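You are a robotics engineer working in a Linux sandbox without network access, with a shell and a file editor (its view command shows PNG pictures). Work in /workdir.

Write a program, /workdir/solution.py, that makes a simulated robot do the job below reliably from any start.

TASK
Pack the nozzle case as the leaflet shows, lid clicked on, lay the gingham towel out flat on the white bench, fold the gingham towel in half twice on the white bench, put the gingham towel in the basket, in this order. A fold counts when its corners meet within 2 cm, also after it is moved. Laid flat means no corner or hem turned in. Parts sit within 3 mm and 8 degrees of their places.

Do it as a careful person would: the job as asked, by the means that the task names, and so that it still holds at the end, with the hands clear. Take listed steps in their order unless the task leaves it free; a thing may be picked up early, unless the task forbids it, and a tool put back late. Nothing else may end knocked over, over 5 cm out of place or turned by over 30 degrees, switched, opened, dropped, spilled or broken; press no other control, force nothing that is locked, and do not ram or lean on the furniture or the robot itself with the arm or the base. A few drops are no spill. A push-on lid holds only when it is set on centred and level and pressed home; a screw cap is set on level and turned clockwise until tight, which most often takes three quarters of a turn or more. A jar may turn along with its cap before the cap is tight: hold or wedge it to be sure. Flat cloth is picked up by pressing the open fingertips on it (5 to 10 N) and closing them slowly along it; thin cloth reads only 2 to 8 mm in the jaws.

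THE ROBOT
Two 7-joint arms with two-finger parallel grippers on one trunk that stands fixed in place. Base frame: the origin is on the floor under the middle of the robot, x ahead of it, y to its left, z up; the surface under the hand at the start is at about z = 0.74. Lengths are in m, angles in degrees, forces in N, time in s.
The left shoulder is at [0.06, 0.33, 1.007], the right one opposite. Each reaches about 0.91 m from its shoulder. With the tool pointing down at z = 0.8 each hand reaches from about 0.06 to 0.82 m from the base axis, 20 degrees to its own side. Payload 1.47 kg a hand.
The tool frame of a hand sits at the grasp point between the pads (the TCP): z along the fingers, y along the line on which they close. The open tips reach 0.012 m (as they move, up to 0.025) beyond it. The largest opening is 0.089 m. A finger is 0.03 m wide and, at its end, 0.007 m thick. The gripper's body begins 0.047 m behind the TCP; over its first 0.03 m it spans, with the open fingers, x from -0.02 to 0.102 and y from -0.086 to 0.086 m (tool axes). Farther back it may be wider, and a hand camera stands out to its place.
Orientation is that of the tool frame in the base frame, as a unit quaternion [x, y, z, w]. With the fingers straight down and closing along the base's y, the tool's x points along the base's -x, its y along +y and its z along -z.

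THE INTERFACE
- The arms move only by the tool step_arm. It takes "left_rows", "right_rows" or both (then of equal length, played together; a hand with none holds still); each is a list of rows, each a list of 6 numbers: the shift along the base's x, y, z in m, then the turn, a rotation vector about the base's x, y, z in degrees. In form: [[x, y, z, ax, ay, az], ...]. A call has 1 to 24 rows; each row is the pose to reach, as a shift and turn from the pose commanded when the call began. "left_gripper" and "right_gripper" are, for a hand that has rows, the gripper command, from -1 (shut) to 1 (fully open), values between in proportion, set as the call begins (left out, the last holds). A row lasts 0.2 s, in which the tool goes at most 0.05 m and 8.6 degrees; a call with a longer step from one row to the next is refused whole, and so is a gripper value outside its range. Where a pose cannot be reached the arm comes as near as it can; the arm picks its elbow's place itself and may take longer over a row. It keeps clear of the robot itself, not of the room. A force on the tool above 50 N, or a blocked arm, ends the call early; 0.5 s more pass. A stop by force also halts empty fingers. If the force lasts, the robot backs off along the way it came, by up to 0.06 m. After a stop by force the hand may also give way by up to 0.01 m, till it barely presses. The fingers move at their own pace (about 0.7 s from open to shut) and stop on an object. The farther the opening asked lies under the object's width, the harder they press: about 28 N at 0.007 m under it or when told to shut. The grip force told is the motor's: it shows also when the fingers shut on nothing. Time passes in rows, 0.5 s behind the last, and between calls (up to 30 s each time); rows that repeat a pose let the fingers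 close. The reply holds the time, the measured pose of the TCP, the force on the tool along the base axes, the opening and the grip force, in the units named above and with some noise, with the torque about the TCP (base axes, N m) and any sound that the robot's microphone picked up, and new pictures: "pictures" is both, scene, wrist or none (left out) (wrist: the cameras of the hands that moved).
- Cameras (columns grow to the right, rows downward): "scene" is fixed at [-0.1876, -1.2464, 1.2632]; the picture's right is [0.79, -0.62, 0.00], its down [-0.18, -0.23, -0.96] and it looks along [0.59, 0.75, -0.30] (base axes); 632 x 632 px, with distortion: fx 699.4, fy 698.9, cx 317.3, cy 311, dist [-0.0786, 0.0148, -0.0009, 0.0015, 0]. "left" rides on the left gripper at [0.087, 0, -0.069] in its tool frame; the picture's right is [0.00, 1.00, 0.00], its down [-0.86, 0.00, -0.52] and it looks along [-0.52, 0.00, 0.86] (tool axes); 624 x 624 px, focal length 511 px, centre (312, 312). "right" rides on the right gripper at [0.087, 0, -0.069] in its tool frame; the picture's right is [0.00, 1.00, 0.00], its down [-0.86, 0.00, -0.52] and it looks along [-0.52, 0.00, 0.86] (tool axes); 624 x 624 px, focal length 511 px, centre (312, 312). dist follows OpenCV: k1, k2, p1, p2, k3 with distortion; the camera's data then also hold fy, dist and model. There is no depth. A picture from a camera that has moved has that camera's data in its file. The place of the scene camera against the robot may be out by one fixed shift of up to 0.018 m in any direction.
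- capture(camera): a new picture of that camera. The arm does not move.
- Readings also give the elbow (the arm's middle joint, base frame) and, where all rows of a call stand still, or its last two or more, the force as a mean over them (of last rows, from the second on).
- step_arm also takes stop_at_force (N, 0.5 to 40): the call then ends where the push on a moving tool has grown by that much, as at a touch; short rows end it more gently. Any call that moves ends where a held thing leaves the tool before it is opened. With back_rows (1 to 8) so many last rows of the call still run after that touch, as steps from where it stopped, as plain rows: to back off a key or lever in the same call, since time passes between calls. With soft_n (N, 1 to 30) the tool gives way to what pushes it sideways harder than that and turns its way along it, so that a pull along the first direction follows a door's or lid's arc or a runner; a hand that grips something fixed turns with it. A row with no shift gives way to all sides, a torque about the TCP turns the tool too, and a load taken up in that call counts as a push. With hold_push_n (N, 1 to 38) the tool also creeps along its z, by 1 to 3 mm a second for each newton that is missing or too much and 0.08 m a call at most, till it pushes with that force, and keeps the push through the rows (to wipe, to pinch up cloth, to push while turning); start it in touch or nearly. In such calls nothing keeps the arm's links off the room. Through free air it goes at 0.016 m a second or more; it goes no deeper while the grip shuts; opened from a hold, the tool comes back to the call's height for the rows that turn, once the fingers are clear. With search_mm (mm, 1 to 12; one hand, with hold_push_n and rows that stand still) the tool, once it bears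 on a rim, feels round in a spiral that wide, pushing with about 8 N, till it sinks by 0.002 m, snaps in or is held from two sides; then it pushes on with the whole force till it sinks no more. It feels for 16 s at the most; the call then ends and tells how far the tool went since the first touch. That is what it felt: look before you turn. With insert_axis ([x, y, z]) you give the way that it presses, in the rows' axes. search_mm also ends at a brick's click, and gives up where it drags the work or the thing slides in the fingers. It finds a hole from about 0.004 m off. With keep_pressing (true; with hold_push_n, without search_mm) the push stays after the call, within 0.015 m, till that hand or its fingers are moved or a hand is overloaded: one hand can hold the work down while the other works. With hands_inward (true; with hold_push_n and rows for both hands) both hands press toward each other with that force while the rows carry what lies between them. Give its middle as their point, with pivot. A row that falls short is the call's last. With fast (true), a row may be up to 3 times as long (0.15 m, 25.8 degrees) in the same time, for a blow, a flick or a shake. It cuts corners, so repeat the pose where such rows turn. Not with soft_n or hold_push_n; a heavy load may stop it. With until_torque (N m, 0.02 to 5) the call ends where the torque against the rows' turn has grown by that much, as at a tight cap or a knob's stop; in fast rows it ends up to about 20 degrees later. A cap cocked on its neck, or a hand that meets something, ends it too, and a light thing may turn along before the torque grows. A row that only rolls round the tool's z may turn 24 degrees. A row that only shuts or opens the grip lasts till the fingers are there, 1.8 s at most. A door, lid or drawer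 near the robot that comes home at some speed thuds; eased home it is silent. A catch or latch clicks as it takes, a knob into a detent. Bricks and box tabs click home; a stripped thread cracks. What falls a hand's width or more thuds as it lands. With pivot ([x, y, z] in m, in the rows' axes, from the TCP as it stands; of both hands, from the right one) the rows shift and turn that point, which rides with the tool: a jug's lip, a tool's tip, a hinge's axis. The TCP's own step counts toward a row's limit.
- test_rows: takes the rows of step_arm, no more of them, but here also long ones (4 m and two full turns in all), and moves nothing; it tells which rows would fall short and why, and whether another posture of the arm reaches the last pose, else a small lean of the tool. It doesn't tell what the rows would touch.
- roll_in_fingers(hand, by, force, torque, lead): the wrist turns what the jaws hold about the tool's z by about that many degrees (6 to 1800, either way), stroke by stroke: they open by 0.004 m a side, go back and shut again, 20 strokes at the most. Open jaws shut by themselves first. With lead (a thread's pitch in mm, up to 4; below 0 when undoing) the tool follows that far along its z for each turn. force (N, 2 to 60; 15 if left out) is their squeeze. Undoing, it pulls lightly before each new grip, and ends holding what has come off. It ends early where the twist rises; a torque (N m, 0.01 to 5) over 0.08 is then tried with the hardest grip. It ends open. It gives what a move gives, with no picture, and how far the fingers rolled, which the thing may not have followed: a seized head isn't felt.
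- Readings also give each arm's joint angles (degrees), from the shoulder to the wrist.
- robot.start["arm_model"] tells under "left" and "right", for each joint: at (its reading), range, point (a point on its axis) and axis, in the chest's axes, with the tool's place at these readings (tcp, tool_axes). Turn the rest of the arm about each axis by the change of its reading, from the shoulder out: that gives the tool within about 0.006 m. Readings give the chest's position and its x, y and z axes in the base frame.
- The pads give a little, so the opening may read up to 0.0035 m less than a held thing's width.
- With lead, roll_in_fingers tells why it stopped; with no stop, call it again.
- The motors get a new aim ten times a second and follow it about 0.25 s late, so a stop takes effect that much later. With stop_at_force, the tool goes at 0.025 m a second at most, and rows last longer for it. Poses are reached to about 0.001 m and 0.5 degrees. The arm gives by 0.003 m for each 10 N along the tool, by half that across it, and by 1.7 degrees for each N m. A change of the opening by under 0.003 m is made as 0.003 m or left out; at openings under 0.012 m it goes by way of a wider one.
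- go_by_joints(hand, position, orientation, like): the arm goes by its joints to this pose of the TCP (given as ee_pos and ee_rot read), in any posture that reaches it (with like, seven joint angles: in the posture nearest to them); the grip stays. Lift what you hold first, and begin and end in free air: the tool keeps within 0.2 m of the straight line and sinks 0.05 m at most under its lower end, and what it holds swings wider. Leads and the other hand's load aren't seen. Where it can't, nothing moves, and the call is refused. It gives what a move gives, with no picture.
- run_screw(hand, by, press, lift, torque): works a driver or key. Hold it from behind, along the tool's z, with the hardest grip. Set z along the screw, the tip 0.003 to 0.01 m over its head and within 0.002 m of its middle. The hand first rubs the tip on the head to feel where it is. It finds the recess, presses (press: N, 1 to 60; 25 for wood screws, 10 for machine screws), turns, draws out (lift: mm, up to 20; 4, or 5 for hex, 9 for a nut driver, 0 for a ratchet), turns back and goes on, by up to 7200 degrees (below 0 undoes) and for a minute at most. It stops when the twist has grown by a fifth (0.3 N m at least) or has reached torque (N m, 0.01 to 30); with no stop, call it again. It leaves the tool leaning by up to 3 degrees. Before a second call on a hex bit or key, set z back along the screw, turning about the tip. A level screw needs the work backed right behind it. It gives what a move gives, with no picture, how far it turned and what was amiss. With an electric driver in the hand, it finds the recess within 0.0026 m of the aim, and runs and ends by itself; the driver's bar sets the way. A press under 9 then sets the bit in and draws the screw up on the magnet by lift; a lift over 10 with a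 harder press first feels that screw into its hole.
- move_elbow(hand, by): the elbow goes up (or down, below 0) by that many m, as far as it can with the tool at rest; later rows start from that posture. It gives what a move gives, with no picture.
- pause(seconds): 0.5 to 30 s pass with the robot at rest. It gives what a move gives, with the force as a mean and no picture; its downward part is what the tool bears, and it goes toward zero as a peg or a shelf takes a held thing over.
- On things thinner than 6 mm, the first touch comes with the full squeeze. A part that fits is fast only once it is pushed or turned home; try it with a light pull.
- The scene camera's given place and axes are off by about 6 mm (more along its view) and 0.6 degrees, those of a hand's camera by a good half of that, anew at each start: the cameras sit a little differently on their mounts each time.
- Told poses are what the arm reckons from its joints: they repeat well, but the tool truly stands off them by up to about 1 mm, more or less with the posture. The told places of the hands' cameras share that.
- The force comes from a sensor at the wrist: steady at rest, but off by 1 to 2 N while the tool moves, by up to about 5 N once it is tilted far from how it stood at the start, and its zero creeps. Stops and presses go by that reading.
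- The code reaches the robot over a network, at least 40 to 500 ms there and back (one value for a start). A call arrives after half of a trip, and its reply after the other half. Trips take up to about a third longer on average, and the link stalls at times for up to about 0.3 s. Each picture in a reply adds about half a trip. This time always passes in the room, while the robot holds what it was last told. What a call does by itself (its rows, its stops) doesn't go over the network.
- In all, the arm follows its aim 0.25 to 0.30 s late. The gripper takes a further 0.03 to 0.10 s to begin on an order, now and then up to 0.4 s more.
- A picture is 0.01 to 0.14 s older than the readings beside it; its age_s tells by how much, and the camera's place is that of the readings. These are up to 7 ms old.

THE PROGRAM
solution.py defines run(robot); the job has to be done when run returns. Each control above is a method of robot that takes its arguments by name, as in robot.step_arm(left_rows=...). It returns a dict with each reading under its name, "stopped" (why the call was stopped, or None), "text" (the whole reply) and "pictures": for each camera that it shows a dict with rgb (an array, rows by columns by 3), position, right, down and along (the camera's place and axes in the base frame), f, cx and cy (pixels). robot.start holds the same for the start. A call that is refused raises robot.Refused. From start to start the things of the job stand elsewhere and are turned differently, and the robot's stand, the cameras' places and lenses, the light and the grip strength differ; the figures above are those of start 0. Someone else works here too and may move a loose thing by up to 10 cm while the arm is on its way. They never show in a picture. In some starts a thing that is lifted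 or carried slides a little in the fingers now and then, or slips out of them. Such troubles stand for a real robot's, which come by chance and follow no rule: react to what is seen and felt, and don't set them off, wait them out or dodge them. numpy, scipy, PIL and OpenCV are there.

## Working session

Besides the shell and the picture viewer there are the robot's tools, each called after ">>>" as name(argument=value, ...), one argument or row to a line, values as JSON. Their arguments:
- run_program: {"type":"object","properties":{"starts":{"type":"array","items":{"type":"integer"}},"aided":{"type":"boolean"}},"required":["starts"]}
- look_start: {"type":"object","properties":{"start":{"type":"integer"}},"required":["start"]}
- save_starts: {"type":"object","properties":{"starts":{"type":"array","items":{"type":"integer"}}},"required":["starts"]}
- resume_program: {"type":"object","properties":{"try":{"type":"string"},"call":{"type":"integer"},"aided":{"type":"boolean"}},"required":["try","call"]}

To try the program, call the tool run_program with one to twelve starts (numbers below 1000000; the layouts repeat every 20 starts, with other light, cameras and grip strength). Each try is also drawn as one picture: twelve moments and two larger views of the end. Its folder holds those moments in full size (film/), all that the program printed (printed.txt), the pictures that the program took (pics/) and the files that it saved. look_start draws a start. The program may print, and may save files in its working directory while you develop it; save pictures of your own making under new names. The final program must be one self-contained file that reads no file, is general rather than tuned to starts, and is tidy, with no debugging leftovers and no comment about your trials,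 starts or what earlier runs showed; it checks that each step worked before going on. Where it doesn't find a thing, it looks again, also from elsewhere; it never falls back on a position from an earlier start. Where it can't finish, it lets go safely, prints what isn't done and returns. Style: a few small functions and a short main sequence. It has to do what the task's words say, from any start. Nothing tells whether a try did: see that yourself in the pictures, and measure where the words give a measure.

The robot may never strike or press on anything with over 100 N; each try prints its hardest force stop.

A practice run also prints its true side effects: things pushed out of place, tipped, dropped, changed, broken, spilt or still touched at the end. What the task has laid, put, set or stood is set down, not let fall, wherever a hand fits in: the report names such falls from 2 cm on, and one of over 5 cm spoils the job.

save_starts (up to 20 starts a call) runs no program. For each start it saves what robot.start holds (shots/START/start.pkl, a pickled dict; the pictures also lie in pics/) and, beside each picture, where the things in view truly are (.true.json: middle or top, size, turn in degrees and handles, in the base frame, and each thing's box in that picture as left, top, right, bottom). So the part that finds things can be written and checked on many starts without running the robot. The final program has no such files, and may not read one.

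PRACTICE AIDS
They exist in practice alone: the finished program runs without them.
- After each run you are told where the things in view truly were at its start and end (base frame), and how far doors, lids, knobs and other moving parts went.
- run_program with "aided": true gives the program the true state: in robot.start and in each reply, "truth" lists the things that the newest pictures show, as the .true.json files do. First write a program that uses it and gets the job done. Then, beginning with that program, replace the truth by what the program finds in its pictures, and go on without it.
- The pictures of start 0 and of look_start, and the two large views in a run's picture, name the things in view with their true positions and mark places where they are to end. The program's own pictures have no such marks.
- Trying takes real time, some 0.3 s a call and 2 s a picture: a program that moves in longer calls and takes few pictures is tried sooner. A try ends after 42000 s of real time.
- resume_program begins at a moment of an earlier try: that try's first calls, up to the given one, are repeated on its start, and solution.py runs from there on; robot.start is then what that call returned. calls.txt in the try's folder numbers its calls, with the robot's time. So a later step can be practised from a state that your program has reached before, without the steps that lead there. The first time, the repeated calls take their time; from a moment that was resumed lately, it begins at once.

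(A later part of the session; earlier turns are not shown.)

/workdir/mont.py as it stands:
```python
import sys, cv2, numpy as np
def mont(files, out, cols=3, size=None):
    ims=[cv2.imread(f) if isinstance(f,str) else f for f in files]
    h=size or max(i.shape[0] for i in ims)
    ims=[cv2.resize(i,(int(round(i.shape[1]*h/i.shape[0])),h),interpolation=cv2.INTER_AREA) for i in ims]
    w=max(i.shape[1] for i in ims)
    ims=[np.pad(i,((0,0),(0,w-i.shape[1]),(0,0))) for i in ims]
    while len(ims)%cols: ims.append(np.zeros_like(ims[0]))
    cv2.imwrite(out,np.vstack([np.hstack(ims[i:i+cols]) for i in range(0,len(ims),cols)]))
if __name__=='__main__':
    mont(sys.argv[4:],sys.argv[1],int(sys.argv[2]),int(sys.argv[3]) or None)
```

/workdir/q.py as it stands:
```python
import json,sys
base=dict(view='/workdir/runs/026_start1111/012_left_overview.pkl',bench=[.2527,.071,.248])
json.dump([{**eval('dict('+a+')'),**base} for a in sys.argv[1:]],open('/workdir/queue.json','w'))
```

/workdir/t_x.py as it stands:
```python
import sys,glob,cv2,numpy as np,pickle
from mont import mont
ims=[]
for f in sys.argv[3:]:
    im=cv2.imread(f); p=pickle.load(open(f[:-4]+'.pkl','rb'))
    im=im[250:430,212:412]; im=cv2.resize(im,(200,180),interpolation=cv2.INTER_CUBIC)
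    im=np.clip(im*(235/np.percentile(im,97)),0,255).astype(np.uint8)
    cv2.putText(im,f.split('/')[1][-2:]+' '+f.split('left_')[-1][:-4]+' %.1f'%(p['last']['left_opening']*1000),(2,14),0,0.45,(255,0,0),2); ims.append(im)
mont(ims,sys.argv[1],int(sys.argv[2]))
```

>>> resume_program(
  try="026_start1111",
  call=121,
  aided=true,
)

```text
start 1111: the program ran to its end; ended at 276 s after 25 calls; force stops 0; side effects: none; picture: runs/035_start1111/film.png
truly, at the start (base frame, m): nozzle case middle [0.501, -0.28, 0.76], turned -90.0 degrees; large piping nozzle middle [0.416, -0.216, 0.764], turned -90.0 degrees; large piping nozzle middle [0.351, -0.259, 0.764], turned -90.0 degrees; large piping nozzle middle [0.416, -0.302, 0.764], turned -90.0 degrees; large piping nozzle middle [0.351, -0.345, 0.764], turned -90.0 degrees; small piping nozzle middle [0.351, -0.216, 0.759], turned -90.0 degrees; small piping nozzle middle [0.416, -0.259, 0.759], turned -90.0 degrees; small piping nozzle middle [0.351, -0.302, 0.759], turned -90.0 degrees; small piping nozzle middle [0.416, -0.345, 0.759], turned -90.0 degrees; nozzle case lid middle [0.586, -0.28, 0.769], turned -90.0 degrees; gingham towel middle [0.454, 0.073, 0.762], its own corners [[0.441, 0.097, 0.741], [0.523, -0.05, 0.745], [0.374, -0.032, 0.741], [0.417, 0.243, 0.761]], 21% lying open; white bench top [0.596, 0.095, 0.74], turned -90.0 degrees; basket top [0.441, 0.454, 0.745], turned -99.0 degrees; draining tray middle [0.461, -0.28, 0.744], turned -90.0 degrees; nozzle leaflet middle [0.78, 0.11, 0.873], turned -105.0 degrees; basket middle [0.441, 0.454, 0.762], turned -99.0 degrees
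truly, at the end (base frame, m): nozzle case middle [0.501, -0.28, 0.76], turned -90.0 degrees; large piping nozzle middle [0.416, -0.216, 0.764], turned -90.0 degrees; large piping nozzle middle [0.351, -0.259, 0.764], turned -90.0 degrees; large piping nozzle middle [0.416, -0.302, 0.764], turned -90.0 degrees; large piping nozzle middle [0.351, -0.345, 0.764], turned -90.0 degrees; small piping nozzle middle [0.351, -0.216, 0.759], turned -90.0 degrees; small piping nozzle middle [0.416, -0.259, 0.759], turned -90.0 degrees; small piping nozzle middle [0.351, -0.302, 0.759], turned -90.0 degrees; small piping nozzle middle [0.416, -0.345, 0.759], turned -90.0 degrees; nozzle case lid middle [0.586, -0.28, 0.769], turned -90.0 degrees; gingham towel middle [0.445, 0.03, 0.745], its own corners [[0.557, -0.033, 0.741], [0.554, -0.041, 0.741], [0.56, -0.053, 0.746], [0.561, -0.048, 0.751]], 26% lying open; white bench top [0.596, 0.095, 0.74], turned -90.0 degrees; basket top [0.441, 0.454, 0.745], turned -99.0 degrees; nozzle leaflet middle [0.78, 0.11, 0.873], turned -105.0 degrees; basket middle [0.441, 0.454, 0.762], turned -99.0 degrees; draining tray middle [0.461, -0.28, 0.744], turned -90.0 degrees
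{'stages': [[43, 34, 25, 17]], 'ease': -6, 'off': [-5, -5], 'length': 0.136}
eased [17.0, 17.0, 13.0, 14.0]
drawn [22.0, 22.0, 13.0, 14.0] open [3.2, 2.4, 3.2, 2.4]
hung [3.2, 2.4]
laid 20/21
end 20/21 [[-1.0, 11.0, -4.0], [-4.0, 3.0, -4.0], [2.0, -9.0, 1.0], [3.0, -4.0, 6.0]]
```

```bash
cd /workdir && python3 t_x.py v/x3.png 8 runs/034_*/*_x[01u]*.png runs/035_*/*_x[01u]*.png; grep -v TRUE runs/035_*/log.txt | cut -c1-190 | sed -n 7,10p
```

```text
    256.3 l[0.5558, -0.0074, 0.7678]y180 F[-1.3, 0.2, 8.2] o15.1 e[0.23, 0.18, 1.2] r[0.3642, -0.0036, 0.7671]y180 F[2.0, -0.9, 8.5] o15.1 e[0.15, -0.24, 1.27] w0.017 {'hold_push_n': 8} 
    257.8 l[0.5539, -0.0064, 0.7682]y180 F[0.2, -0.3, 2.9] o14.9 e[0.23, 0.18, 1.2] r[0.3622, -0.0059, 0.7683]y180 F[0.1, 0.1, -0.2] o14.9 e[0.15, -0.24, 1.27]   
    260.3 l[0.553, -0.0064, 0.7679]y180 F[-0.9, 0.2, 3.1] o3.2 e[0.23, 0.18, 1.2] r[0.3627, -0.0059, 0.7687]y180 F[1.3, 0.1, -0.1] o2.4 e[0.15, -0.24, 1.28] w0.000  
    262.2 l[0.5529, -0.0063, 0.789]y180 F[-1.6, -0.3, 0.0] o3.2 e[0.22, 0.18, 1.21] r[0.3616, -0.0054, 0.7892]y180 F[1.7, -0.3, 0.2] o2.4 e[0.14, -0.25, 1.28]   
```

View /workdir/v/x3.png

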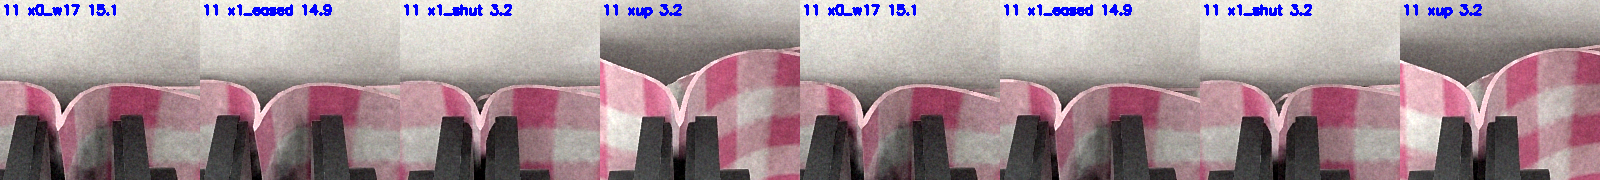

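```bash
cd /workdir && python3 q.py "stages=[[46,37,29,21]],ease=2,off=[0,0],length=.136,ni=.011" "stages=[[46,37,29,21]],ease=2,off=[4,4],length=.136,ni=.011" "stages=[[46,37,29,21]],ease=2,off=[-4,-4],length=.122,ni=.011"
```

```text
(no output)
```

>>> resume_program(
  try="026_start1111",
  call=121,
  aided=true,
)

```text
start 1111: the program ran to its end; ended at 282 s after 25 calls; force stops 0; side effects: none; picture: runs/036_start1111/film.png
truly, at the start (base frame, m): nozzle case middle [0.501, -0.28, 0.76], turned -90.0 degrees; large piping nozzle middle [0.416, -0.216, 0.764], turned -90.0 degrees; large piping nozzle middle [0.351, -0.259, 0.764], turned -90.0 degrees; large piping nozzle middle [0.416, -0.302, 0.764], turned -90.0 degrees; large piping nozzle middle [0.351, -0.345, 0.764], turned -90.0 degrees; small piping nozzle middle [0.351, -0.216, 0.759], turned -90.0 degrees; small piping nozzle middle [0.416, -0.259, 0.759], turned -90.0 degrees; small piping nozzle middle [0.351, -0.302, 0.759], turned -90.0 degrees; small piping nozzle middle [0.416, -0.345, 0.759], turned -90.0 degrees; nozzle case lid middle [0.586, -0.28, 0.769], turned -90.0 degrees; gingham towel middle [0.454, 0.073, 0.762], its own corners [[0.441, 0.097, 0.741], [0.523, -0.05, 0.745], [0.374, -0.032, 0.741], [0.417, 0.243, 0.761]], 21% lying open; white bench top [0.596, 0.095, 0.74], turned -90.0 degrees; basket top [0.441, 0.454, 0.745], turned -99.0 degrees; draining tray middle [0.461, -0.28, 0.744], turned -90.0 degrees; nozzle leaflet middle [0.78, 0.11, 0.873], turned -105.0 degrees; basket middle [0.441, 0.454, 0.762], turned -99.0 degrees
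truly, at the end (base frame, m): nozzle case middle [0.501, -0.28, 0.76], turned -90.0 degrees; large piping nozzle middle [0.416, -0.216, 0.764], turned -90.0 degrees; large piping nozzle middle [0.351, -0.259, 0.764], turned -90.0 degrees; large piping nozzle middle [0.416, -0.302, 0.764], turned -90.0 degrees; large piping nozzle middle [0.351, -0.345, 0.764], turned -90.0 degrees; small piping nozzle middle [0.351, -0.216, 0.759], turned -90.0 degrees; small piping nozzle middle [0.416, -0.259, 0.759], turned -90.0 degrees; small piping nozzle middle [0.351, -0.302, 0.759], turned -90.0 degrees; small piping nozzle middle [0.416, -0.345, 0.759], turned -90.0 degrees; nozzle case lid middle [0.586, -0.28, 0.769], turned -90.0 degrees; gingham towel middle [0.447, 0.029, 0.744], its own corners [[0.565, -0.039, 0.741], [0.561, -0.045, 0.741], [0.557, -0.054, 0.749], [0.56, -0.046, 0.754]], 27% lying open; white bench top [0.596, 0.095, 0.74], turned -90.0 degrees; basket top [0.441, 0.454, 0.745], turned -99.0 degrees; nozzle leaflet middle [0.78, 0.11, 0.873], turned -105.0 degrees; basket middle [0.441, 0.454, 0.762], turned -99.0 degrees; draining tray middle [0.461, -0.28, 0.744], turned -90.0 degrees
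{'stages': [[46, 37, 29, 21]], 'ease': 2, 'off': [0, 0], 'length': 0.136, 'ni': 0.011}
eased [15.0, 15.0, 14.0, 14.0]
drawn [17.0, 17.0, 17.0, 17.0] open [4.3, 3.6, 4.3, 3.6]
hung [4.3, 3.6]
laid 17/18
end 17/19 [[4.0, 7.0, -5.0], [0.0, 1.0, -5.0], [-4.0, -8.0, 3.0], [-1.0, 0.0, 8.0]]
```

>>> resume_program(
  try="026_start1111",
  call=121,
  aided=true,
)

```text
start 1111: the program ran to its end; ended at 276 s after 25 calls; force stops 0; side effects: none; picture: runs/037_start1111/film.png
truly, at the start (base frame, m): nozzle case middle [0.501, -0.28, 0.76], turned -90.0 degrees; large piping nozzle middle [0.416, -0.216, 0.764], turned -90.0 degrees; large piping nozzle middle [0.351, -0.259, 0.764], turned -90.0 degrees; large piping nozzle middle [0.416, -0.302, 0.764], turned -90.0 degrees; large piping nozzle middle [0.351, -0.345, 0.764], turned -90.0 degrees; small piping nozzle middle [0.351, -0.216, 0.759], turned -90.0 degrees; small piping nozzle middle [0.416, -0.259, 0.759], turned -90.0 degrees; small piping nozzle middle [0.351, -0.302, 0.759], turned -90.0 degrees; small piping nozzle middle [0.416, -0.345, 0.759], turned -90.0 degrees; nozzle case lid middle [0.586, -0.28, 0.769], turned -90.0 degrees; gingham towel middle [0.454, 0.073, 0.762], its own corners [[0.441, 0.097, 0.741], [0.523, -0.05, 0.745], [0.374, -0.032, 0.741], [0.417, 0.243, 0.761]], 21% lying open; white bench top [0.596, 0.095, 0.74], turned -90.0 degrees; basket top [0.441, 0.454, 0.745], turned -99.0 degrees; draining tray middle [0.461, -0.28, 0.744], turned -90.0 degrees; nozzle leaflet middle [0.78, 0.11, 0.873], turned -105.0 degrees; basket middle [0.441, 0.454, 0.762], turned -99.0 degrees
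truly, at the end (base frame, m): nozzle case middle [0.501, -0.28, 0.76], turned -90.0 degrees; large piping nozzle middle [0.416, -0.216, 0.764], turned -90.0 degrees; large piping nozzle middle [0.351, -0.259, 0.764], turned -90.0 degrees; large piping nozzle middle [0.416, -0.302, 0.764], turned -90.0 degrees; large piping nozzle middle [0.351, -0.345, 0.764], turned -90.0 degrees; small piping nozzle middle [0.351, -0.216, 0.759], turned -90.0 degrees; small piping nozzle middle [0.416, -0.259, 0.759], turned -90.0 degrees; small piping nozzle middle [0.351, -0.302, 0.759], turned -90.0 degrees; small piping nozzle middle [0.416, -0.345, 0.759], turned -90.0 degrees; nozzle case lid middle [0.586, -0.28, 0.769], turned -90.0 degrees; gingham towel middle [0.449, 0.025, 0.744], its own corners [[0.568, -0.042, 0.741], [0.563, -0.049, 0.741], [0.56, -0.055, 0.748], [0.564, -0.048, 0.754]], 26% lying open; white bench top [0.596, 0.095, 0.74], turned -90.0 degrees; basket top [0.441, 0.454, 0.745], turned -99.0 degrees; nozzle leaflet middle [0.78, 0.11, 0.873], turned -105.0 degrees; basket middle [0.441, 0.454, 0.762], turned -99.0 degrees; draining tray middle [0.461, -0.28, 0.744], turned -90.0 degrees
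{'stages': [[46, 37, 29, 21]], 'ease': 2, 'off': [4, 4], 'length': 0.136, 'ni': 0.011}
eased [14.0, 15.0, 12.0, 13.0]
drawn [12.0, 13.0, 19.0, 20.0] open [5.3, 4.8, 5.3, 4.8]
hung [5.3, 4.8]
laid 15/16
end 15/17 [[4.0, 6.0, -5.0], [-1.0, -0.0, -5.0], [-4.0, -6.0, 2.0], [0.0, 0.0, 8.0]]
```

>>> resume_program(
  try="026_start1111",
  call=121,
  aided=true,
)

```text
start 1111: the program ran to its end; ended at 280 s after 25 calls; force stops 0; side effects: none; picture: runs/038_start1111/film.png
truly, at the start (base frame, m): nozzle case middle [0.501, -0.28, 0.76], turned -90.0 degrees; large piping nozzle middle [0.416, -0.216, 0.764], turned -90.0 degrees; large piping nozzle middle [0.351, -0.259, 0.764], turned -90.0 degrees; large piping nozzle middle [0.416, -0.302, 0.764], turned -90.0 degrees; large piping nozzle middle [0.351, -0.345, 0.764], turned -90.0 degrees; small piping nozzle middle [0.351, -0.216, 0.759], turned -90.0 degrees; small piping nozzle middle [0.416, -0.259, 0.759], turned -90.0 degrees; small piping nozzle middle [0.351, -0.302, 0.759], turned -90.0 degrees; small piping nozzle middle [0.416, -0.345, 0.759], turned -90.0 degrees; nozzle case lid middle [0.586, -0.28, 0.769], turned -90.0 degrees; gingham towel middle [0.454, 0.073, 0.762], its own corners [[0.441, 0.097, 0.741], [0.523, -0.05, 0.745], [0.374, -0.032, 0.741], [0.417, 0.243, 0.761]], 21% lying open; white bench top [0.596, 0.095, 0.74], turned -90.0 degrees; basket top [0.441, 0.454, 0.745], turned -99.0 degrees; draining tray middle [0.461, -0.28, 0.744], turned -90.0 degrees; nozzle leaflet middle [0.78, 0.11, 0.873], turned -105.0 degrees; basket middle [0.441, 0.454, 0.762], turned -99.0 degrees
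truly, at the end (base frame, m): nozzle case middle [0.501, -0.28, 0.76], turned -90.0 degrees; large piping nozzle middle [0.416, -0.216, 0.764], turned -90.0 degrees; large piping nozzle middle [0.351, -0.259, 0.764], turned -90.0 degrees; large piping nozzle middle [0.416, -0.302, 0.764], turned -90.0 degrees; large piping nozzle middle [0.351, -0.345, 0.764], turned -90.0 degrees; small piping nozzle middle [0.351, -0.216, 0.759], turned -90.0 degrees; small piping nozzle middle [0.416, -0.259, 0.759], turned -90.0 degrees; small piping nozzle middle [0.351, -0.302, 0.759], turned -90.0 degrees; small piping nozzle middle [0.416, -0.345, 0.759], turned -90.0 degrees; nozzle case lid middle [0.586, -0.28, 0.769], turned -90.0 degrees; gingham towel middle [0.421, 0.013, 0.749], its own corners [[0.551, -0.049, 0.745], [0.466, 0.057, 0.741], [0.495, -0.037, 0.741], [0.564, -0.043, 0.747]], 29% lying open; white bench top [0.596, 0.095, 0.74], turned -90.0 degrees; basket top [0.441, 0.454, 0.745], turned -99.0 degrees; nozzle leaflet middle [0.78, 0.11, 0.873], turned -105.0 degrees; basket middle [0.441, 0.454, 0.762], turned -99.0 degrees; draining tray middle [0.461, -0.28, 0.744], turned -90.0 degrees
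{'stages': [[46, 37, 29, 21]], 'ease': 2, 'off': [-4, -4], 'length': 0.122, 'ni': 0.011}
eased [17.0, 17.0, 13.0, 13.0]
drawn [19.0, 17.0, 14.0, 16.0] open [2.4, 2.9, 2.4, 2.9]
hung [2.4, 2.9]
laid 139/139
end 140/140 [[32.0, -31.0, 2.0], [-53.0, 75.0, -2.0], [-24.0, -19.0, -2.0], [45.0, -25.0, 4.0]]
```

```bash
cd /workdir && wc -l src/*.py && cat src/a_head.py src/b_arms.py
```

```text
   90 src/a_head.py
  123 src/b_arms.py
  280 src/c_case.py
  121 src/d_see.py
  399 src/e_towel.py
   28 src/z_main.py
 1041 total
"""Packs the nozzle case, then spreads the gingham towel, folds it twice and lays it in the basket."""
from collections import namedtuple
from itertools import product

import cv2
import numpy as np
from scipy.ndimage import map_coordinates
from scipy.spatial.transform import Rotation

BENCH = 0.74
WIDE = 0.089
BOTH, LEFT, RIGHT = ("left", "right"), ("left",), ("right",)
SHOULDER = {"left": np.array([0.06, 0.33, 1.007]), "right": np.array([0.06, -0.33, 1.007])}
MOUNT = np.array([0.0, -0.0388, -0.104])


class Setback(Exception):
    """A step did not go as planned; the caller looks again and tries anew."""


# ---------------------------------------------------------------- geometry

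def unit(angle):
    return np.stack([np.cos(np.radians(angle)), np.sin(np.radians(angle))], -1)


def heading(v):
    return np.degrees(np.arctan2(v[1], v[0]))


def wrap(angle, about=0.0, period=360.0):
    return about + (angle - about + period / 2) % period - period / 2


def at_height(xy, z):
    return np.concatenate([xy, np.broadcast_to(z, np.shape(xy)[:-1])[..., None]], -1)


def pose(xy, z, yaw=180.0, pitch=0.0):
    """Tool pose; the camera faces towards yaw, and a pitch of -31 makes it look straight down."""
    return np.array([xy[0], xy[1], z, yaw, pitch, 0.0])


def rotation(p):
    return Rotation.from_euler("ZYX", [p[3], -p[4], p[5]], degrees=True) * Rotation.from_quat([0, 1, 0, 0])


def strain(hand, p, elbow_limit=1.0):
    """1 where a pose is too far out for the arm, -1 where it folds the arm up or puts its elbow too far left, else 0."""
    along = rotation(p).apply([0, 0, 1])
    wrist = p[:3] - 0.247 * along - SHOULDER[hand]
    if np.hypot(wrist @ along, np.linalg.norm(np.cross(wrist, along)) - 0.076) > 0.63:
        return 1
    out = np.linalg.norm(wrist[:2])
    span = np.hypot(out - 0.076, wrist[2])
    upper_arm = np.arctan2(wrist[2], out - 0.076) + np.arccos(np.clip((span - 0.035 / span) / 0.594, -1, 1))
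    elbow = SHOULDER[hand][1] + 0.297 * np.cos(upper_arm) * wrist[1] / out
    return -int(p[2] > 0.9 and out < 0.26 or 0.82 < p[2] < 1.15 and elbow > elbow_limit)


def leaned(hand, p, elbow_limit=1.0):
    """The pose with the tool leaned as far as the arm needs to reach it."""
    way, out = strain(hand, p, elbow_limit), heading(p[:2] - SHOULDER[hand][:2])
    for lean in range(0, 50, 2):
        q = p + np.r_[0, 0, 0, 0, way * lean * unit(out - p[3])]
        if strain(hand, q, elbow_limit) * way <= 0:
            break
    return q


def overhead(hand, xy, z):
    """The pose in which the hand's camera looks at a point of the bench from this height, straight down if it can."""
    for slant in range(0, 32, 3):
        p = pose(np.add(xy, [(z - BENCH) * np.tan(np.radians(slant)), 0]), z, 180, slant - 31)
        p[:3] -= rotation(p).apply([0.087, 0, -0.069])
        if strain(hand, p) >= 0:
            break
    return p


def search(score, guess, span, steps=7, rounds=5):
    """Coarse-to-fine grid search; returns the best parameters and their score."""
    grid = np.array(list(product(np.linspace(-1, 1, steps), repeat=len(guess))))
    for level in range(rounds):
        tries = guess + grid * span * (2.5 / steps) ** level
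        scores = score(tries)
        guess = tries[np.argmax(scores)]
    return guess, scores.max()


# ---------------------------------------------------------------- cameras and arms

class View:
    """One picture of a hand camera, which stands off the TCP by mount (in the camera's axes)."""

    def __init__(self, picture, tcp, mount):
        self.rgb = picture["rgb"].astype(np.float32)
        self.grey = self.rgb.mean(2)
        self.axes = np.array([picture["right"], picture["down"], picture["along"]])
        self.position = tcp + mount @ self.axes
        self.f, self.centre = picture["f"], np.array([picture["cx"], picture["cy"]]) - 0.5

    def project(self, points):
        local = (points - self.position) @ self.axes.T
        return self.f * local[..., :2] / np.maximum(local[..., 2:], 1e-3) + self.centre

    def sees(self, points, margin=0):
        return np.all(np.abs(self.project(points) - self.centre) < self.centre - margin, -1)

    def sample(self, image, points):
        pixels = self.project(points)
        return map_coordinates(image, [pixels[..., 1], pixels[..., 0]], order=1, mode="nearest")

    def on_plane(self, pixels, z):
        rays = at_height((pixels - self.centre) / self.f, 1.0) @ self.axes
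        return self.position[:2] + rays[..., :2] * (z - self.position[2]) / np.minimum(rays[..., 2:], -1e-3)


def fit_mount(picture, tcp, turn):
    """Where the hand's camera really sits, from the outline of the wide open fingers."""
    view, along = View(picture, tcp, MOUNT), np.linspace(0.15, 0.9, 12)[:, None]
    edge = np.array([-0.015, 0.045, 0.012]) + np.vstack([along * [0.03, 0, 0], along * [0, 0, -0.012]])
    edge = np.vstack([edge, edge * [1, -1, 1]])
    outward = np.tile(np.repeat([[0, 0, 1.0], [-1, 0, 0]], 12, 0), (2, 1))
    points = np.array([tcp + turn.apply(edge + outward * d / 1000) for d in (0.4, 1.2, 4, -0.4, -1.2, -4)])
    dark = np.median(view.sample(view.grey, tcp + turn.apply(edge * [0.3, 1, 0])))
    light = np.clip((view.grey - dark) / (dark + 30), 0.2, 1.2)

    def score(mounts):
        values = view.sample(light, points - ((mounts - MOUNT) @ view.axes)[:, None, None])
        return (values[:, :3] - values[:, 3:]).mean((1, 2))
    return search(score, MOUNT, np.array([0.008, 0.008, 0.014]), steps=9)


class Arms:
    """Absolute poses and calibrated pictures on top of the robot's relative rows."""

    def __init__(self, robot):
        self.robot, self.last = robot, robot.start
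        self.yaw = {"left": 180 + self.last["left_joint angles"][6], "right": 180 - self.last["right_joint angles"][6]}
        self.mount = {hand: (MOUNT, 0.0) for hand in BOTH}
        self.elbow_limit = 0.385
        for hand in BOTH:
            if hand in self.last["pictures"]:
                self.view(hand)

    def at(self, hand):
        turn = Rotation.from_quat(self.last[hand + "_ee_rot"]) * Rotation.from_quat([0, 1, 0, 0]).inv()
        yaw, pitch, roll = turn.as_euler("ZYX", degrees=True)
        return np.r_[self.last[hand + "_ee_pos"], wrap(yaw, self.yaw[hand]), -pitch, roll]

    def opening(self, hand):
        return self.last[hand + "_opening"]

    def view(self, hand):
        picture, here = self.last["pictures"][hand], self.at(hand)
        if self.opening(hand) > WIDE - 0.001 and self.mount[hand][1] < 0.9:
            self.mount[hand] = max(self.mount[hand], fit_mount(picture, here[:3], rotation(here)), key=lambda m: m[1])
        return View(picture, here[:3], self.mount[hand][0])

    def look(self, hand):
        self.hold([hand], pictures="wrist")
        return self.view(hand)

    def play(self, rows, width=None, **options):
        """Plays equally long lists of poses; tells whether a touch that was asked for ended them."""
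        for first in range(0, len(next(iter(rows.values()))), 24):
            call = dict(options)
            for hand, poses in rows.items():
                here, part = self.at(hand), poses[first:first + 24]
                call[hand + "_rows"] = [
                    np.r_[p[:3] - here[:3], (rotation(p) * rotation(here).inv()).as_rotvec(degrees=True)].tolist()
                    for p in part]
                if width is not None:
                    call[hand + "_gripper"] = float(np.clip(2 * width / WIDE - 1, -1, 1))
            self.last = self.robot.step_arm(**call)
            self.yaw.update({hand: self.at(hand)[3] for hand in rows})
            stop = self.last["stopped"]
            if stop and "stop_at_force" in options and "changed by" in stop:
                return True
            if stop and not ("hold_push_n" in options and "held thing" in stop):
                raise Setback(stop)
            off = max(np.linalg.norm(self.at(h)[:3] - poses[first:first + 24][-1][:3]) for h, poses in rows.items())
            if off > 0.015 and "hold_push_n" not in options:
                raise Setback("a pose was out of reach")
        return False

    def raise_elbow(self):
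        """Brings the left elbow back over its arm, where it is clear of the wall."""
        if abs(self.last["left_joint angles"][2]) > 20:
            self.last = self.robot.move_elbow(hand="left", by=0.2)

    def move(self, paths, step=0.048, rest=0, **options):
        """Moves one or both hands in straight lines through a pose or a list of poses."""
        if "left" in paths and self.last["left_elbow"][1] > 0.385:
            self.raise_elbow()
        ways = {hand: [self.at(hand)] + [leaned(hand, p, self.elbow_limit) for p in np.atleast_2d(path)]
                for hand, path in paths.items()}
        rows = {hand: [] for hand in ways}
        for leg in range(1, len(next(iter(ways.values())))):
            spans = [way[leg] - way[leg - 1] for way in ways.values()]
            count = max(max(np.linalg.norm(s[:3]) / step, np.linalg.norm(s[3:]) / 7.0) for s in spans)
            for hand, way in ways.items():
                rows[hand] += list(np.linspace(way[leg - 1], way[leg], max(int(np.ceil(count)), 1) + 1)[1:])
        return self.play({hand: r + r[-1:] * rest for hand, r in rows.items()}, **options)

    def rise(self, hands, by, **options):
        return self.move({hand: self.at(hand) + [0, 0, by, 0, 0, 0] for hand in hands}, **options)

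    def hold(self, hands, rows=1, **options):
        return self.play({hand: [self.at(hand)] * rows for hand in hands}, **options)
```

```bash
cd /workdir && cat src/e_towel.py src/z_main.py
```

```text
# ---------------------------------------------------------------- handling cloth; a grip holds each hand's fingertip pose

FINGER, CLOTH = 0.0245, BENCH + 0.005
HEAP = 0.6  # a towel that covers less than this share of its area counts as a heap
SHY = 0.01  # the flat towel lies this far off the middle, away from the basket
HANDLE = 0.45  # the folded towel is carried by this share of its crease, from the near end
OUTER = {"left": 1, "right": -1}
NEAR, FAR = 1, -1
AHEAD, ASIDE = np.eye(2)
TIP = {"left": (-0.001, -0.013), "right": (0.003, 0.008)}


def by_tips(hand, p, lift=0.0):
    """The pose of the TCP that puts the fingertips at a pose, or that much short of it."""
    tips = p[:3] - rotation(p).apply([0, 0, lift])
    q = leaned(hand, np.r_[tips - rotation(p).apply([0, 0, FINGER]), p[3:]])
    return np.r_[tips - rotation(q).apply([0, 0, FINGER]), q[3:]]


def leaning(grip, lean, way):
    """The grip with the wrists leaned ahead of the fingertips along a way."""
    return {hand: np.r_[p[:4], lean * unit(heading(-way) - p[3])] for hand, p in grip.items()}


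def reach(arms, grip, lifts, **options):
    return arms.move({hand: [by_tips(hand, p, lift) for lift in lifts] for hand, p in grip.items()}, **options)


def middle_of(grip):
    return np.mean(list(grip.values()), 0)[:2]


def carry(arms, grip, stops, **options):
    """Moves the hands as one through stops: x, y and z of their middle, and its turn. Returns the new grip."""
    middle = np.mean(list(grip.values()), 0)[:3]
    way = np.array([np.r_[middle, 0], *stops])
    way = np.vstack([np.linspace(a, b, int(abs(b[3] - a[3]) / 14) + 2)[1:] for a, b in zip(way, way[1:])])
    turns = Rotation.from_euler("z", way[:, 3:], degrees=True)
    paths = {hand: np.c_[way[:, :3] + turns.apply(p[:3] - middle), way[:, 3] + p[3], np.tile(p[4:], (len(way), 1))]
             for hand, p in grip.items()}
    arms.move({hand: [by_tips(hand, p) for p in path] for hand, path in paths.items()}, **options)
    return {hand: path[-1] for hand, path in paths.items()}


def overview(arms, bench):
    """The left hand's view of the whole free space, with the right hand out of its way."""
    arms.move({"left": overhead("left", (bench.front + 0.11, bench.middle), 1.3),
               "right": pose((max(bench.front + 0.12, 0.4), bench.middle - 0.46), 0.92)}, width=WIDE)
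    arms.raise_elbow()
    return arms.look("left")


def survey(arms, bench):
    """A view of the towel and its shape; the left hand then comes down well ahead of its shoulder."""
    view = overview(arms, bench)
    shape = towel_shape(view)
    if shape is None:
        shape, view = look_around(arms, (bench.front + 0.2, bench.middle), 0.5, towel_shape, "towel", "left")
    arms.move({"left": pose((max(bench.front + 0.2, 0.44), bench.middle + 0.15), 0.95)})
    return view, shape


def find_bench(arms):
    """Measures the free space; from then on the left elbow stays this side of the basket's far rim."""
    bench = Bench(0.3, 0.05, 0.25)
    for _ in range(4):
        guess, bench = bench, free_bench(overview(arms, bench))
        if bench is None:
            bench = look_around(arms, np.add(guess[:2], [0.2, 0]), 0.5, free_bench, "towel", "left")[0]
        if np.abs(np.subtract(guess, bench)[:2]).max() < 0.03:
            break
    arms.elbow_limit = bench.middle + bench.half + BASKET[0] - 0.06
    return bench


def hover(arms, grip, width, shift_of):
    """Brings the open hands over their spots and corrects these by a close look."""
    reach(arms, grip, [0.08], width=width)
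    arms.hold(grip, pictures="wrist")
    for hand, p in grip.items():
        shift = shift_of(hand, arms.view(hand))
        if shift is None:
            raise Setback("the towel is not where it was seen")
        p[:2] += shift


def touch_down(arms, grip, **options):
    """Lowers the fingertips gently; tells whether they got down without meeting anything."""
    reach(arms, grip, [0.047], **options)
    reach(arms, grip, [0], step=0.005, stop_at_force=4)
    return max(arms.at(hand)[2] - p[2] for hand, p in grip.items()) < FINGER + 0.012


def knead(arms, grip, widths, push=6, rows=1):
    """Keeps the fingertips pressed on the cloth while they go slowly through a series of openings."""
    arms.hold(grip, rows=3, hold_push_n=push)
    for width in widths:
        arms.hold(grip, rows=rows + (width == 0), hold_push_n=push, width=width)


def pinch(arms, grip, width, push=6):
    """Draws the cloth up between the open fingertips; tells whether all hands hold it."""
    if not touch_down(arms, grip):
        raise Setback("something is in the way")
    knead(arms, grip, [*np.arange(width - 0.012, 0.0115, -0.012), 0], push)
    return min(map(arms.opening, grip)) > 0.001


def release(arms, grip, width=0.028):
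    """Opens the fingers, draws them back off the cloth and raises the hands upright."""
    arms.hold(grip, width=width)
    back = {hand: by_tips(hand, p, 0.025) for hand, p in grip.items()}
    arms.move({hand: [p, pose(p, p[2] + 0.06, p[3])] for hand, p in back.items()})


def lift_clear(arms):
    arms.hold(BOTH, width=0.04)
    arms.move({hand: pose(p, max(p[2], 0.87), p[3]) for hand, p in zip(BOTH, map(arms.at, BOTH))})


def put_down(arms, bench):
    """Draws whatever cloth still hangs from the hands down onto the bench and lets go of it."""
    grip = {hand: pose(p, p[2], p[3]) for hand, p in zip(BOTH, map(arms.at, BOTH))
            if 0.0005 < arms.opening(hand) < 0.015 and p[2] > BENCH + 0.06}
    if len(grip) == 1:
        (hand,), (other,) = grip, set(BOTH) - set(grip)
        arms.move({other: pose((max(bench.front + 0.12, 0.4), bench.middle + 0.42 * OUTER[other]), 1.0)}, width=0.04)
        way = [(0.24, 0.0, 1.3), (0.24, -0.17, 1.26), (0.12, 0.16, 0.85), (0.1, 0.19, 0.78)]
        arms.move({hand: [pose((bench.front + x, bench.middle + y * OUTER[hand]), z) for x, y, z in way]}, step=0.04)
    elif grip:
        apart = np.abs(grip["left"] - grip["right"])
        way, length = (-AHEAD, 0.285) if apart[1] > apart[0] else (ASIDE, 0.2)
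        lay(arms, grip, length, [bench.front + 0.18, bench.middle] + 0.42 * length * way, way)
    lift_clear(arms)


def stretch(arms, grip):
    """Moves the hands apart till the edge between them is just taut."""
    def pull():
        arms.hold(BOTH, rows=3)
        return (arms.last["right_contact_force"][1] - arms.last["left_contact_force"][1]) / 2

    def spaced(gap):
        return {hand: np.r_[p[0], middle_of(grip)[1] + OUTER[hand] * gap / 2, p[2:]] for hand, p in grip.items()}
    slack = pull()
    reach(arms, spaced(0.48), [0], step=0.01, stop_at_force=3)
    gap = arms.at("left")[1] - arms.at("right")[1]
    while pull() - slack > 1.2 and gap > 0.2:
        gap -= 0.008
        reach(arms, spaced(gap), [0])
    return spaced(gap)


def lay(arms, grip, length, end, way, drag=0.02, height=0.007, run_up=0.05):
    """Lands the foot of the hanging cloth and draws it out flat along a way, the hands ending at end."""
    grip = carry(arms, grip, [(*end - (length + drag + run_up) * way, BENCH + length + 0.03, 0)], step=0.04, rest=2)
    stops = [(length + drag - 0.02, length - 0.015), (0.04, height + 0.018), (0, height)]
    return carry(arms, grip, [(*end - back * way, BENCH + up, 0) for back, up in stops], step=0.04)


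# ---------------------------------------------------------------- spreading and folding the towel

def hem(shape, side):
    """The near or far hem: its corner for each hand, and its turn."""
    left, right = shape.corners[[0, 1] if side == NEAR else [3, 2]]
    return {"left": left, "right": right}, heading(left - right) - 90


def inside(bench, shape, side, across, along):
    """A grip that closes across the hem, inside both of its corners and clear of what stands beside them."""
    corners, turn = hem(shape, side)
    grip = {}
    for hand, corner in corners.items():
        inset = max(along, OUTER[hand] * (corner[1] - bench.middle) - bench.half + 0.018)
        spot = corner + side * across * unit(turn) - OUTER[hand] * inset * unit(turn + 90)
        grip[hand] = pose(spot, CLOTH, 180 - 90 * OUTER[hand] + turn)
    if grip["left"][1] - grip["right"][1] < 0.23:
        raise Setback("the towel leaves no room for both hands")
    return grip


def flaw(shape, side):
    """How much is turned in along the near or far hem."""
    first = 0 if side == NEAR else 2
    return max(shape.blunt[first:first + 2].max(), (TOWEL[0] - shape.sides[first]) / 3)


def is_flat(shape, tolerance):
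    full_size = shape.sides[[1, 3]].min() > TOWEL[1] - tolerance and shape.area > 0.97
    return full_size and max(flaw(shape, NEAR), flaw(shape, FAR)) < tolerance


def spread(arms, bench, shape, side, flip):
    """Hangs the towel from the corners of a hem and lays it down, turned over or not; returns where that hem ends."""
    corners, turn = hem(shape, side)
    heaped = shape.area < HEAP
    if heaped:
        grip, turn = {hand: pose(corner + TIP[hand], CLOTH) for hand, corner in corners.items()}, 0
        if grip["left"][1] - grip["right"][1] < 0.19:
            raise Setback("the towel leaves no room for both hands")
    else:
        grip = inside(bench, shape, side, 0.01, 0.01)
    hover(arms, grip, 0.04, lambda hand, view: corner_shift(view, corners[hand], turn + OUTER[hand] * (90 + 45 * side)))
    if not pinch(arms, grip, 0.04):
        raise Setback("missed a corner")
    gap = np.linalg.norm(grip["left"][:2] - grip["right"][:2]) - 0.02
    high = {hand: pose((bench.front + 0.22, bench.middle + OUTER[hand] * gap / 2), 1.075, p[3] - turn, -15 * heaped)
            for hand, p in grip.items()}
    arms.move({hand: [by_tips(hand, grip[hand], 0.05), by_tips(hand, high[hand])] for hand in BOTH})
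    grip = stretch(arms, high)
    bunched = (grip["left"][1] - grip["right"][1] < 0.41) * np.sign(arms.opening("right") - arms.opening("left"))
    way = side if flip else -side
    end = (bench.front + (0.325 if way > 0 else 0.055), bench.middle - SHY + 0.033 * bunched)
    release(arms, lay(arms, grip, 0.285, np.array(end), way * AHEAD))
    return -way


def centre(arms, bench, shape):
    """Slides the towel back if it is too close to the basket or to what stands behind it; returns its shape."""
    far, left = shape.corners.max(0)
    off = np.array([bench.front + 0.345 - far, bench.middle - SHY - shape.corners[:, 1].mean()])
    if off[0] > -0.012 and left < bench.middle + bench.half - 0.006:
        return shape
    if not touch_down(arms, inside(bench, shape, NEAR, 0.05, shape.sides[0] / 2 - 0.14), width=0):
        raise Setback("something is in the way")
    arms.hold(BOTH, rows=3, hold_push_n=5)
    arms.move({hand: arms.at(hand) + np.r_[off, 0, 0, 0, 0] for hand in BOTH}, step=0.012, hold_push_n=5)
    arms.rise(BOTH, 0.08)
    return survey(arms, bench)[1]


def iron(arms, bench, shape, side):
    """Strokes the corners of a hem outwards, just over the cloth, and presses them flat."""
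    ends = inside(bench, shape, side, 0.0, 0.009 - np.clip(TOWEL[0] - 0.01 - shape.sides[1 - side], 0, 0.03))
    if touch_down(arms, inside(bench, shape, side, 0.06, 0.05), width=0):
        reach(arms, ends, [-0.001], step=0.015)
        arms.hold(BOTH, rows=4, hold_push_n=8)
    arms.rise(BOTH, 0.075)


def knead_corner(arms, shape, index, inset, widths, z=BENCH + 0.002):
    """Works a corner between two fingertips on its diagonal, the outer one on its very tip."""
    hand, side = ("left", "right", "right", "left")[index], NEAR if index < 2 else FAR
    corner, outward = shape.corners[index], hem(shape, side)[1] + OUTER[hand] * (90 + 45 * side)
    spot = corner - inset * unit(outward) + 0.004 * OUTER[hand] * side * unit(outward + 90)
    grip = {hand: pose(spot, CLOTH, wrap(outward + 90, 180, 180))}
    hover(arms, grip, widths[0], lambda _, view: corner_shift(view, corner, outward, z))
    if touch_down(arms, grip):
        knead(arms, grip, widths[1:], rows=3)
    reach(arms, grip, [0.08])


def smooth(arms, bench, sides):
    """Pulls pleats out of the corners of these hems and irons them; returns the towel's shape."""
    shape = survey(arms, bench)[1]
    if shape.area < 0.75:
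        return shape
    pleated = [index for side in sides for index in (1 - side, 2 - side) if shape.blunt[index] > 0.012]
    for index in pleated:
        knead_corner(arms, shape, index, 0.034, (0.044, 0.059, 0.074, WIDE))
        shape = survey(arms, bench)[1]
    for side in sides:
        iron(arms, bench, shape, side)
    return survey(arms, bench)[1]


def flatten(arms, bench):
    """Spreads and smooths the towel till it lies flat; a hem that stays tucked under is turned to the top."""
    shape, held, flip = survey(arms, bench)[1], FAR, True
    for tolerance in np.linspace(0.013, 0.023, 7):
        try:
            heaped, tucked = shape.area < HEAP, flaw(shape, -held) > max(0.02, flaw(shape, held))
            flip = heaped or not flip and (tucked or tolerance > 0.019)
            side = NEAR if heaped else held if flip else -held
            held = spread(arms, bench, centre(arms, bench, shape) if side == FAR else shape, side, flip)
            shape = smooth(arms, bench, [-held] if flip else [held, -held])
            if not flip and shape.blunt.max() > 0.012:
                shape = smooth(arms, bench, [NEAR if shape.blunt.argmax() < 2 else FAR])
            if not flip and is_flat(shape, tolerance):
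                # Spreading leaves the far left corner curled up; arching it the other way takes that out.
                return knead_corner(arms, centre(arms, bench, shape), 3, 0.024, (0.044, 0.034, 0.024, 0.044), BENCH + 0.012)
        except Setback:
            put_down(arms, bench)
            shape = survey(arms, bench)[1]
    raise Setback("the towel does not lie flat")


def lift_middle(arms, view, shape, layers, yaws):
    """Lifts the towel along its middle with a far and a near hand (yaws, in this order), so that it hangs double."""
    near, far = middle_line(shape)
    turn, length, width = heading(far - near), TOWEL[layers - 1] / 2 - 0.02, 0.038 + 0.002 * layers
    spots = far - (0.024, 0.03)[layers - 1] * unit(turn), near + (0.024, 0.018)[layers - 1] * unit(turn)
    grip = {hand: pose(spot, CLOTH, yaw + turn) for (hand, yaw), spot in zip(yaws.items(), spots)}
    reach(arms, beside(grip), [0.13], width=width)
    hover(arms, grip, width, lambda hand, close: weave_shift(close, view, grip[hand][:2]))
    pinch(arms, grip, width, 8)
    reach(arms, grip, [0.02], step=0.02)
    if min(map(arms.opening, BOTH)) < (0.001, 0.003)[layers - 1]:
        reach(arms, grip, [0], step=0.01)
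        knead(arms, grip, np.arange(0.014, 0.07, 0.012), 8)
        reach(arms, grip, [0.07])
        reach(arms, beside(grip), [0.12])
        raise Setback("missed a layer of the towel")
    return carry(arms, grip, [(*middle_of(grip), BENCH + length + 0.035, -turn)], step=0.035), length


def beside(grip):
    """The grip with each hand upright and well out to its own side."""
    return {hand: pose(p[:2] + 0.11 * OUTER[hand] * ASIDE, p[2], p[3]) for hand, p in grip.items()}


def fold_once(arms, bench, view, shape):
    """Folds the towel across its length, turns it a quarter and lays it down with the crease near."""
    side = -1 if np.linalg.norm(shape.corners[2:].mean(0) - SHOULDER["right"][:2]) < 0.745 else 1
    grip, length = lift_middle(arms, view, shape, 1, {hand: 180 - 90 * (OUTER[hand] + side) for hand in BOTH[::side]})
    room = bench.half - TOWEL[1] / 2 - 0.02
    end = np.clip([0.36, 0], [bench.front + 0.06, bench.middle - room], [bench.front + 0.1, bench.middle + room])
    grip = carry(arms, grip, [(bench.front + 0.22, end[1], BENCH + length + 0.035, 90 * side)], step=0.035)
    release(arms, lay(arms, leaning(grip, 55, -end), length, end, -AHEAD, height=0.015, run_up=0.03), 0.02)


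def fold_again(arms, bench, view, shape):
    """Folds the towel again and lays it down with the new crease to the left, flat at its open end only."""
    grip, length = lift_middle(arms, view, shape, 2, {"left": 180, "right": 180})
    for hand, lean, rise in (("left", 60, 0.005), ("right", 15, -0.005)):
        grip.update(leaning({hand: grip[hand] + [0, 0, rise, 0, 0, 0]}, lean, ASIDE))
    grip = lay(arms, grip, length, np.array([bench.front + 0.19, bench.middle + 0.02]), ASIDE, drag=0.05, height=0.013)
    release(arms, grip, 0.02)
    reach(arms, beside(grip), [0.12])


def folds_in(shape):
    """How often the towel is folded, going by its sides; None if it is neither flat nor neatly folded."""
    for folds, size in enumerate([TOWEL, TOWEL[::-1] / [1, 2], TOWEL[::-1] / 2]):
        if np.abs(shape.sides - np.tile(size, 2)).max() < 0.03:
            return folds


def fold_twice(arms, bench):
    for _ in range(7):
        view, shape = survey(arms, bench)
        folds = folds_in(shape)
        if folds == 2:
            return
        if folds is None:
            flatten(arms, bench)
            continue
        try:
            (fold_once, fold_again)[folds](arms, bench, view, shape)
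        except Setback:
            put_down(arms, bench)
    raise Setback("the folds do not come out right")


def take_crease(arms, shape, lean):
    """Takes the raised crease of the folded towel without pressing on the layers; with less lean it digs deeper."""
    near, far = shape.corners[[0, 3]]
    spot, outward = near + HANDLE * (far - near), heading(far - near) + 90
    grip = leaning({"left": pose(spot - 0.011 * unit(outward), BENCH, outward + 90)}, lean, unit(outward))
    hover(arms, grip, 0.046, lambda hand, view: edge_shift(view, spot, outward))
    for width in (0.046, 0.03, 0.015, 0):
        grip["left"][2] = BENCH + max(width / 2 + 0.007, 0.0115) * np.sin(np.radians(lean)) + 0.002
        if width > 0.04:
            touch_down(arms, grip)
        else:
            reach(arms, grip, [0], width=width, rest=1)
    if arms.opening("left") < 0.003:
        release(arms, grip, 0.046)
        raise Setback("missed the crease")
    return grip


def to_basket(arms, grip, basket):
    """Draws the folded towel by its crease low over the basket's rim and lays it on the bottom."""
    way, turn = unit(basket[2] + 90), basket[2] + 180 - grip["left"][3]
    middle = basket[:2] + (HANDLE - 0.5) * TOWEL[0] / 2 * unit(basket[2])
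    stops = [(*middle_of(grip), BENCH + 0.02, 0), (*middle - 0.23 * way, BENCH + 0.03, turn)]
    grip = carry(arms, leaning(grip, 0, way), stops, step=0.025)
    stops = [(-0.15, 0.1), (-0.04, 0.1), (0.045, 0.035), (0.055, 0.015)]
    release(arms, carry(arms, grip, [(*middle + along * way, BENCH + up, 0) for along, up in stops], step=0.02))


def stow(arms, bench):
    """Brings the folded towel into the basket and looks whether it lies within the rim."""
    for lean in (20, 13, 7, 7):
        arms.hold(LEFT, width=WIDE)
        basket, view = look_around(arms, (bench.front + 0.17, bench.middle + 0.39), 0.52, find_basket, "basket", "left")
        if lies_in(towel_shape(view, BENCH + 0.012), basket):
            return
        shape = survey(arms, bench)[1]
        if folds_in(shape) != 2:
            raise Setback("the towel does not lie folded on the bench or in the basket")
        try:
            to_basket(arms, take_crease(arms, shape, lean), basket)
        except Setback:
            lift_clear(arms)
    raise Setback("the towel does not come along")


# ---------------------------------------------------------------- the job

def attempt(step, recover, arms, *args, tries=3):
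    """Runs a step; after a setback the hands let go safely and the step begins anew with a look."""
    for left in reversed(range(tries)):
        try:
            return step(arms, *args)
        except (Setback, arms.robot.Refused):
            recover(arms)
            if not left:
                raise


def run(robot):
    arms = Arms(robot)
    to_do = ["pack the nozzles", "click the lid on", "lay the towel flat", "fold it twice", "put it in the basket"]
    try:
        case = attempt(pack_nozzles, stand_down, arms)
        to_do.pop(0)
        attempt(close_lid, stand_down, arms, case)
        to_do.pop(0)
        bench = attempt(find_bench, lift_clear, arms)
        for step in (flatten, fold_twice, stow):
            attempt(step, lift_clear, arms, bench, tries=2)
            to_do.pop(0)
        print("The case is packed and shut, and the towel lies folded in the basket.")
    except (Setback, robot.Refused) as trouble:
        print(f"Stopped: {trouble}. Not done: {', '.join(to_do)}.")
```

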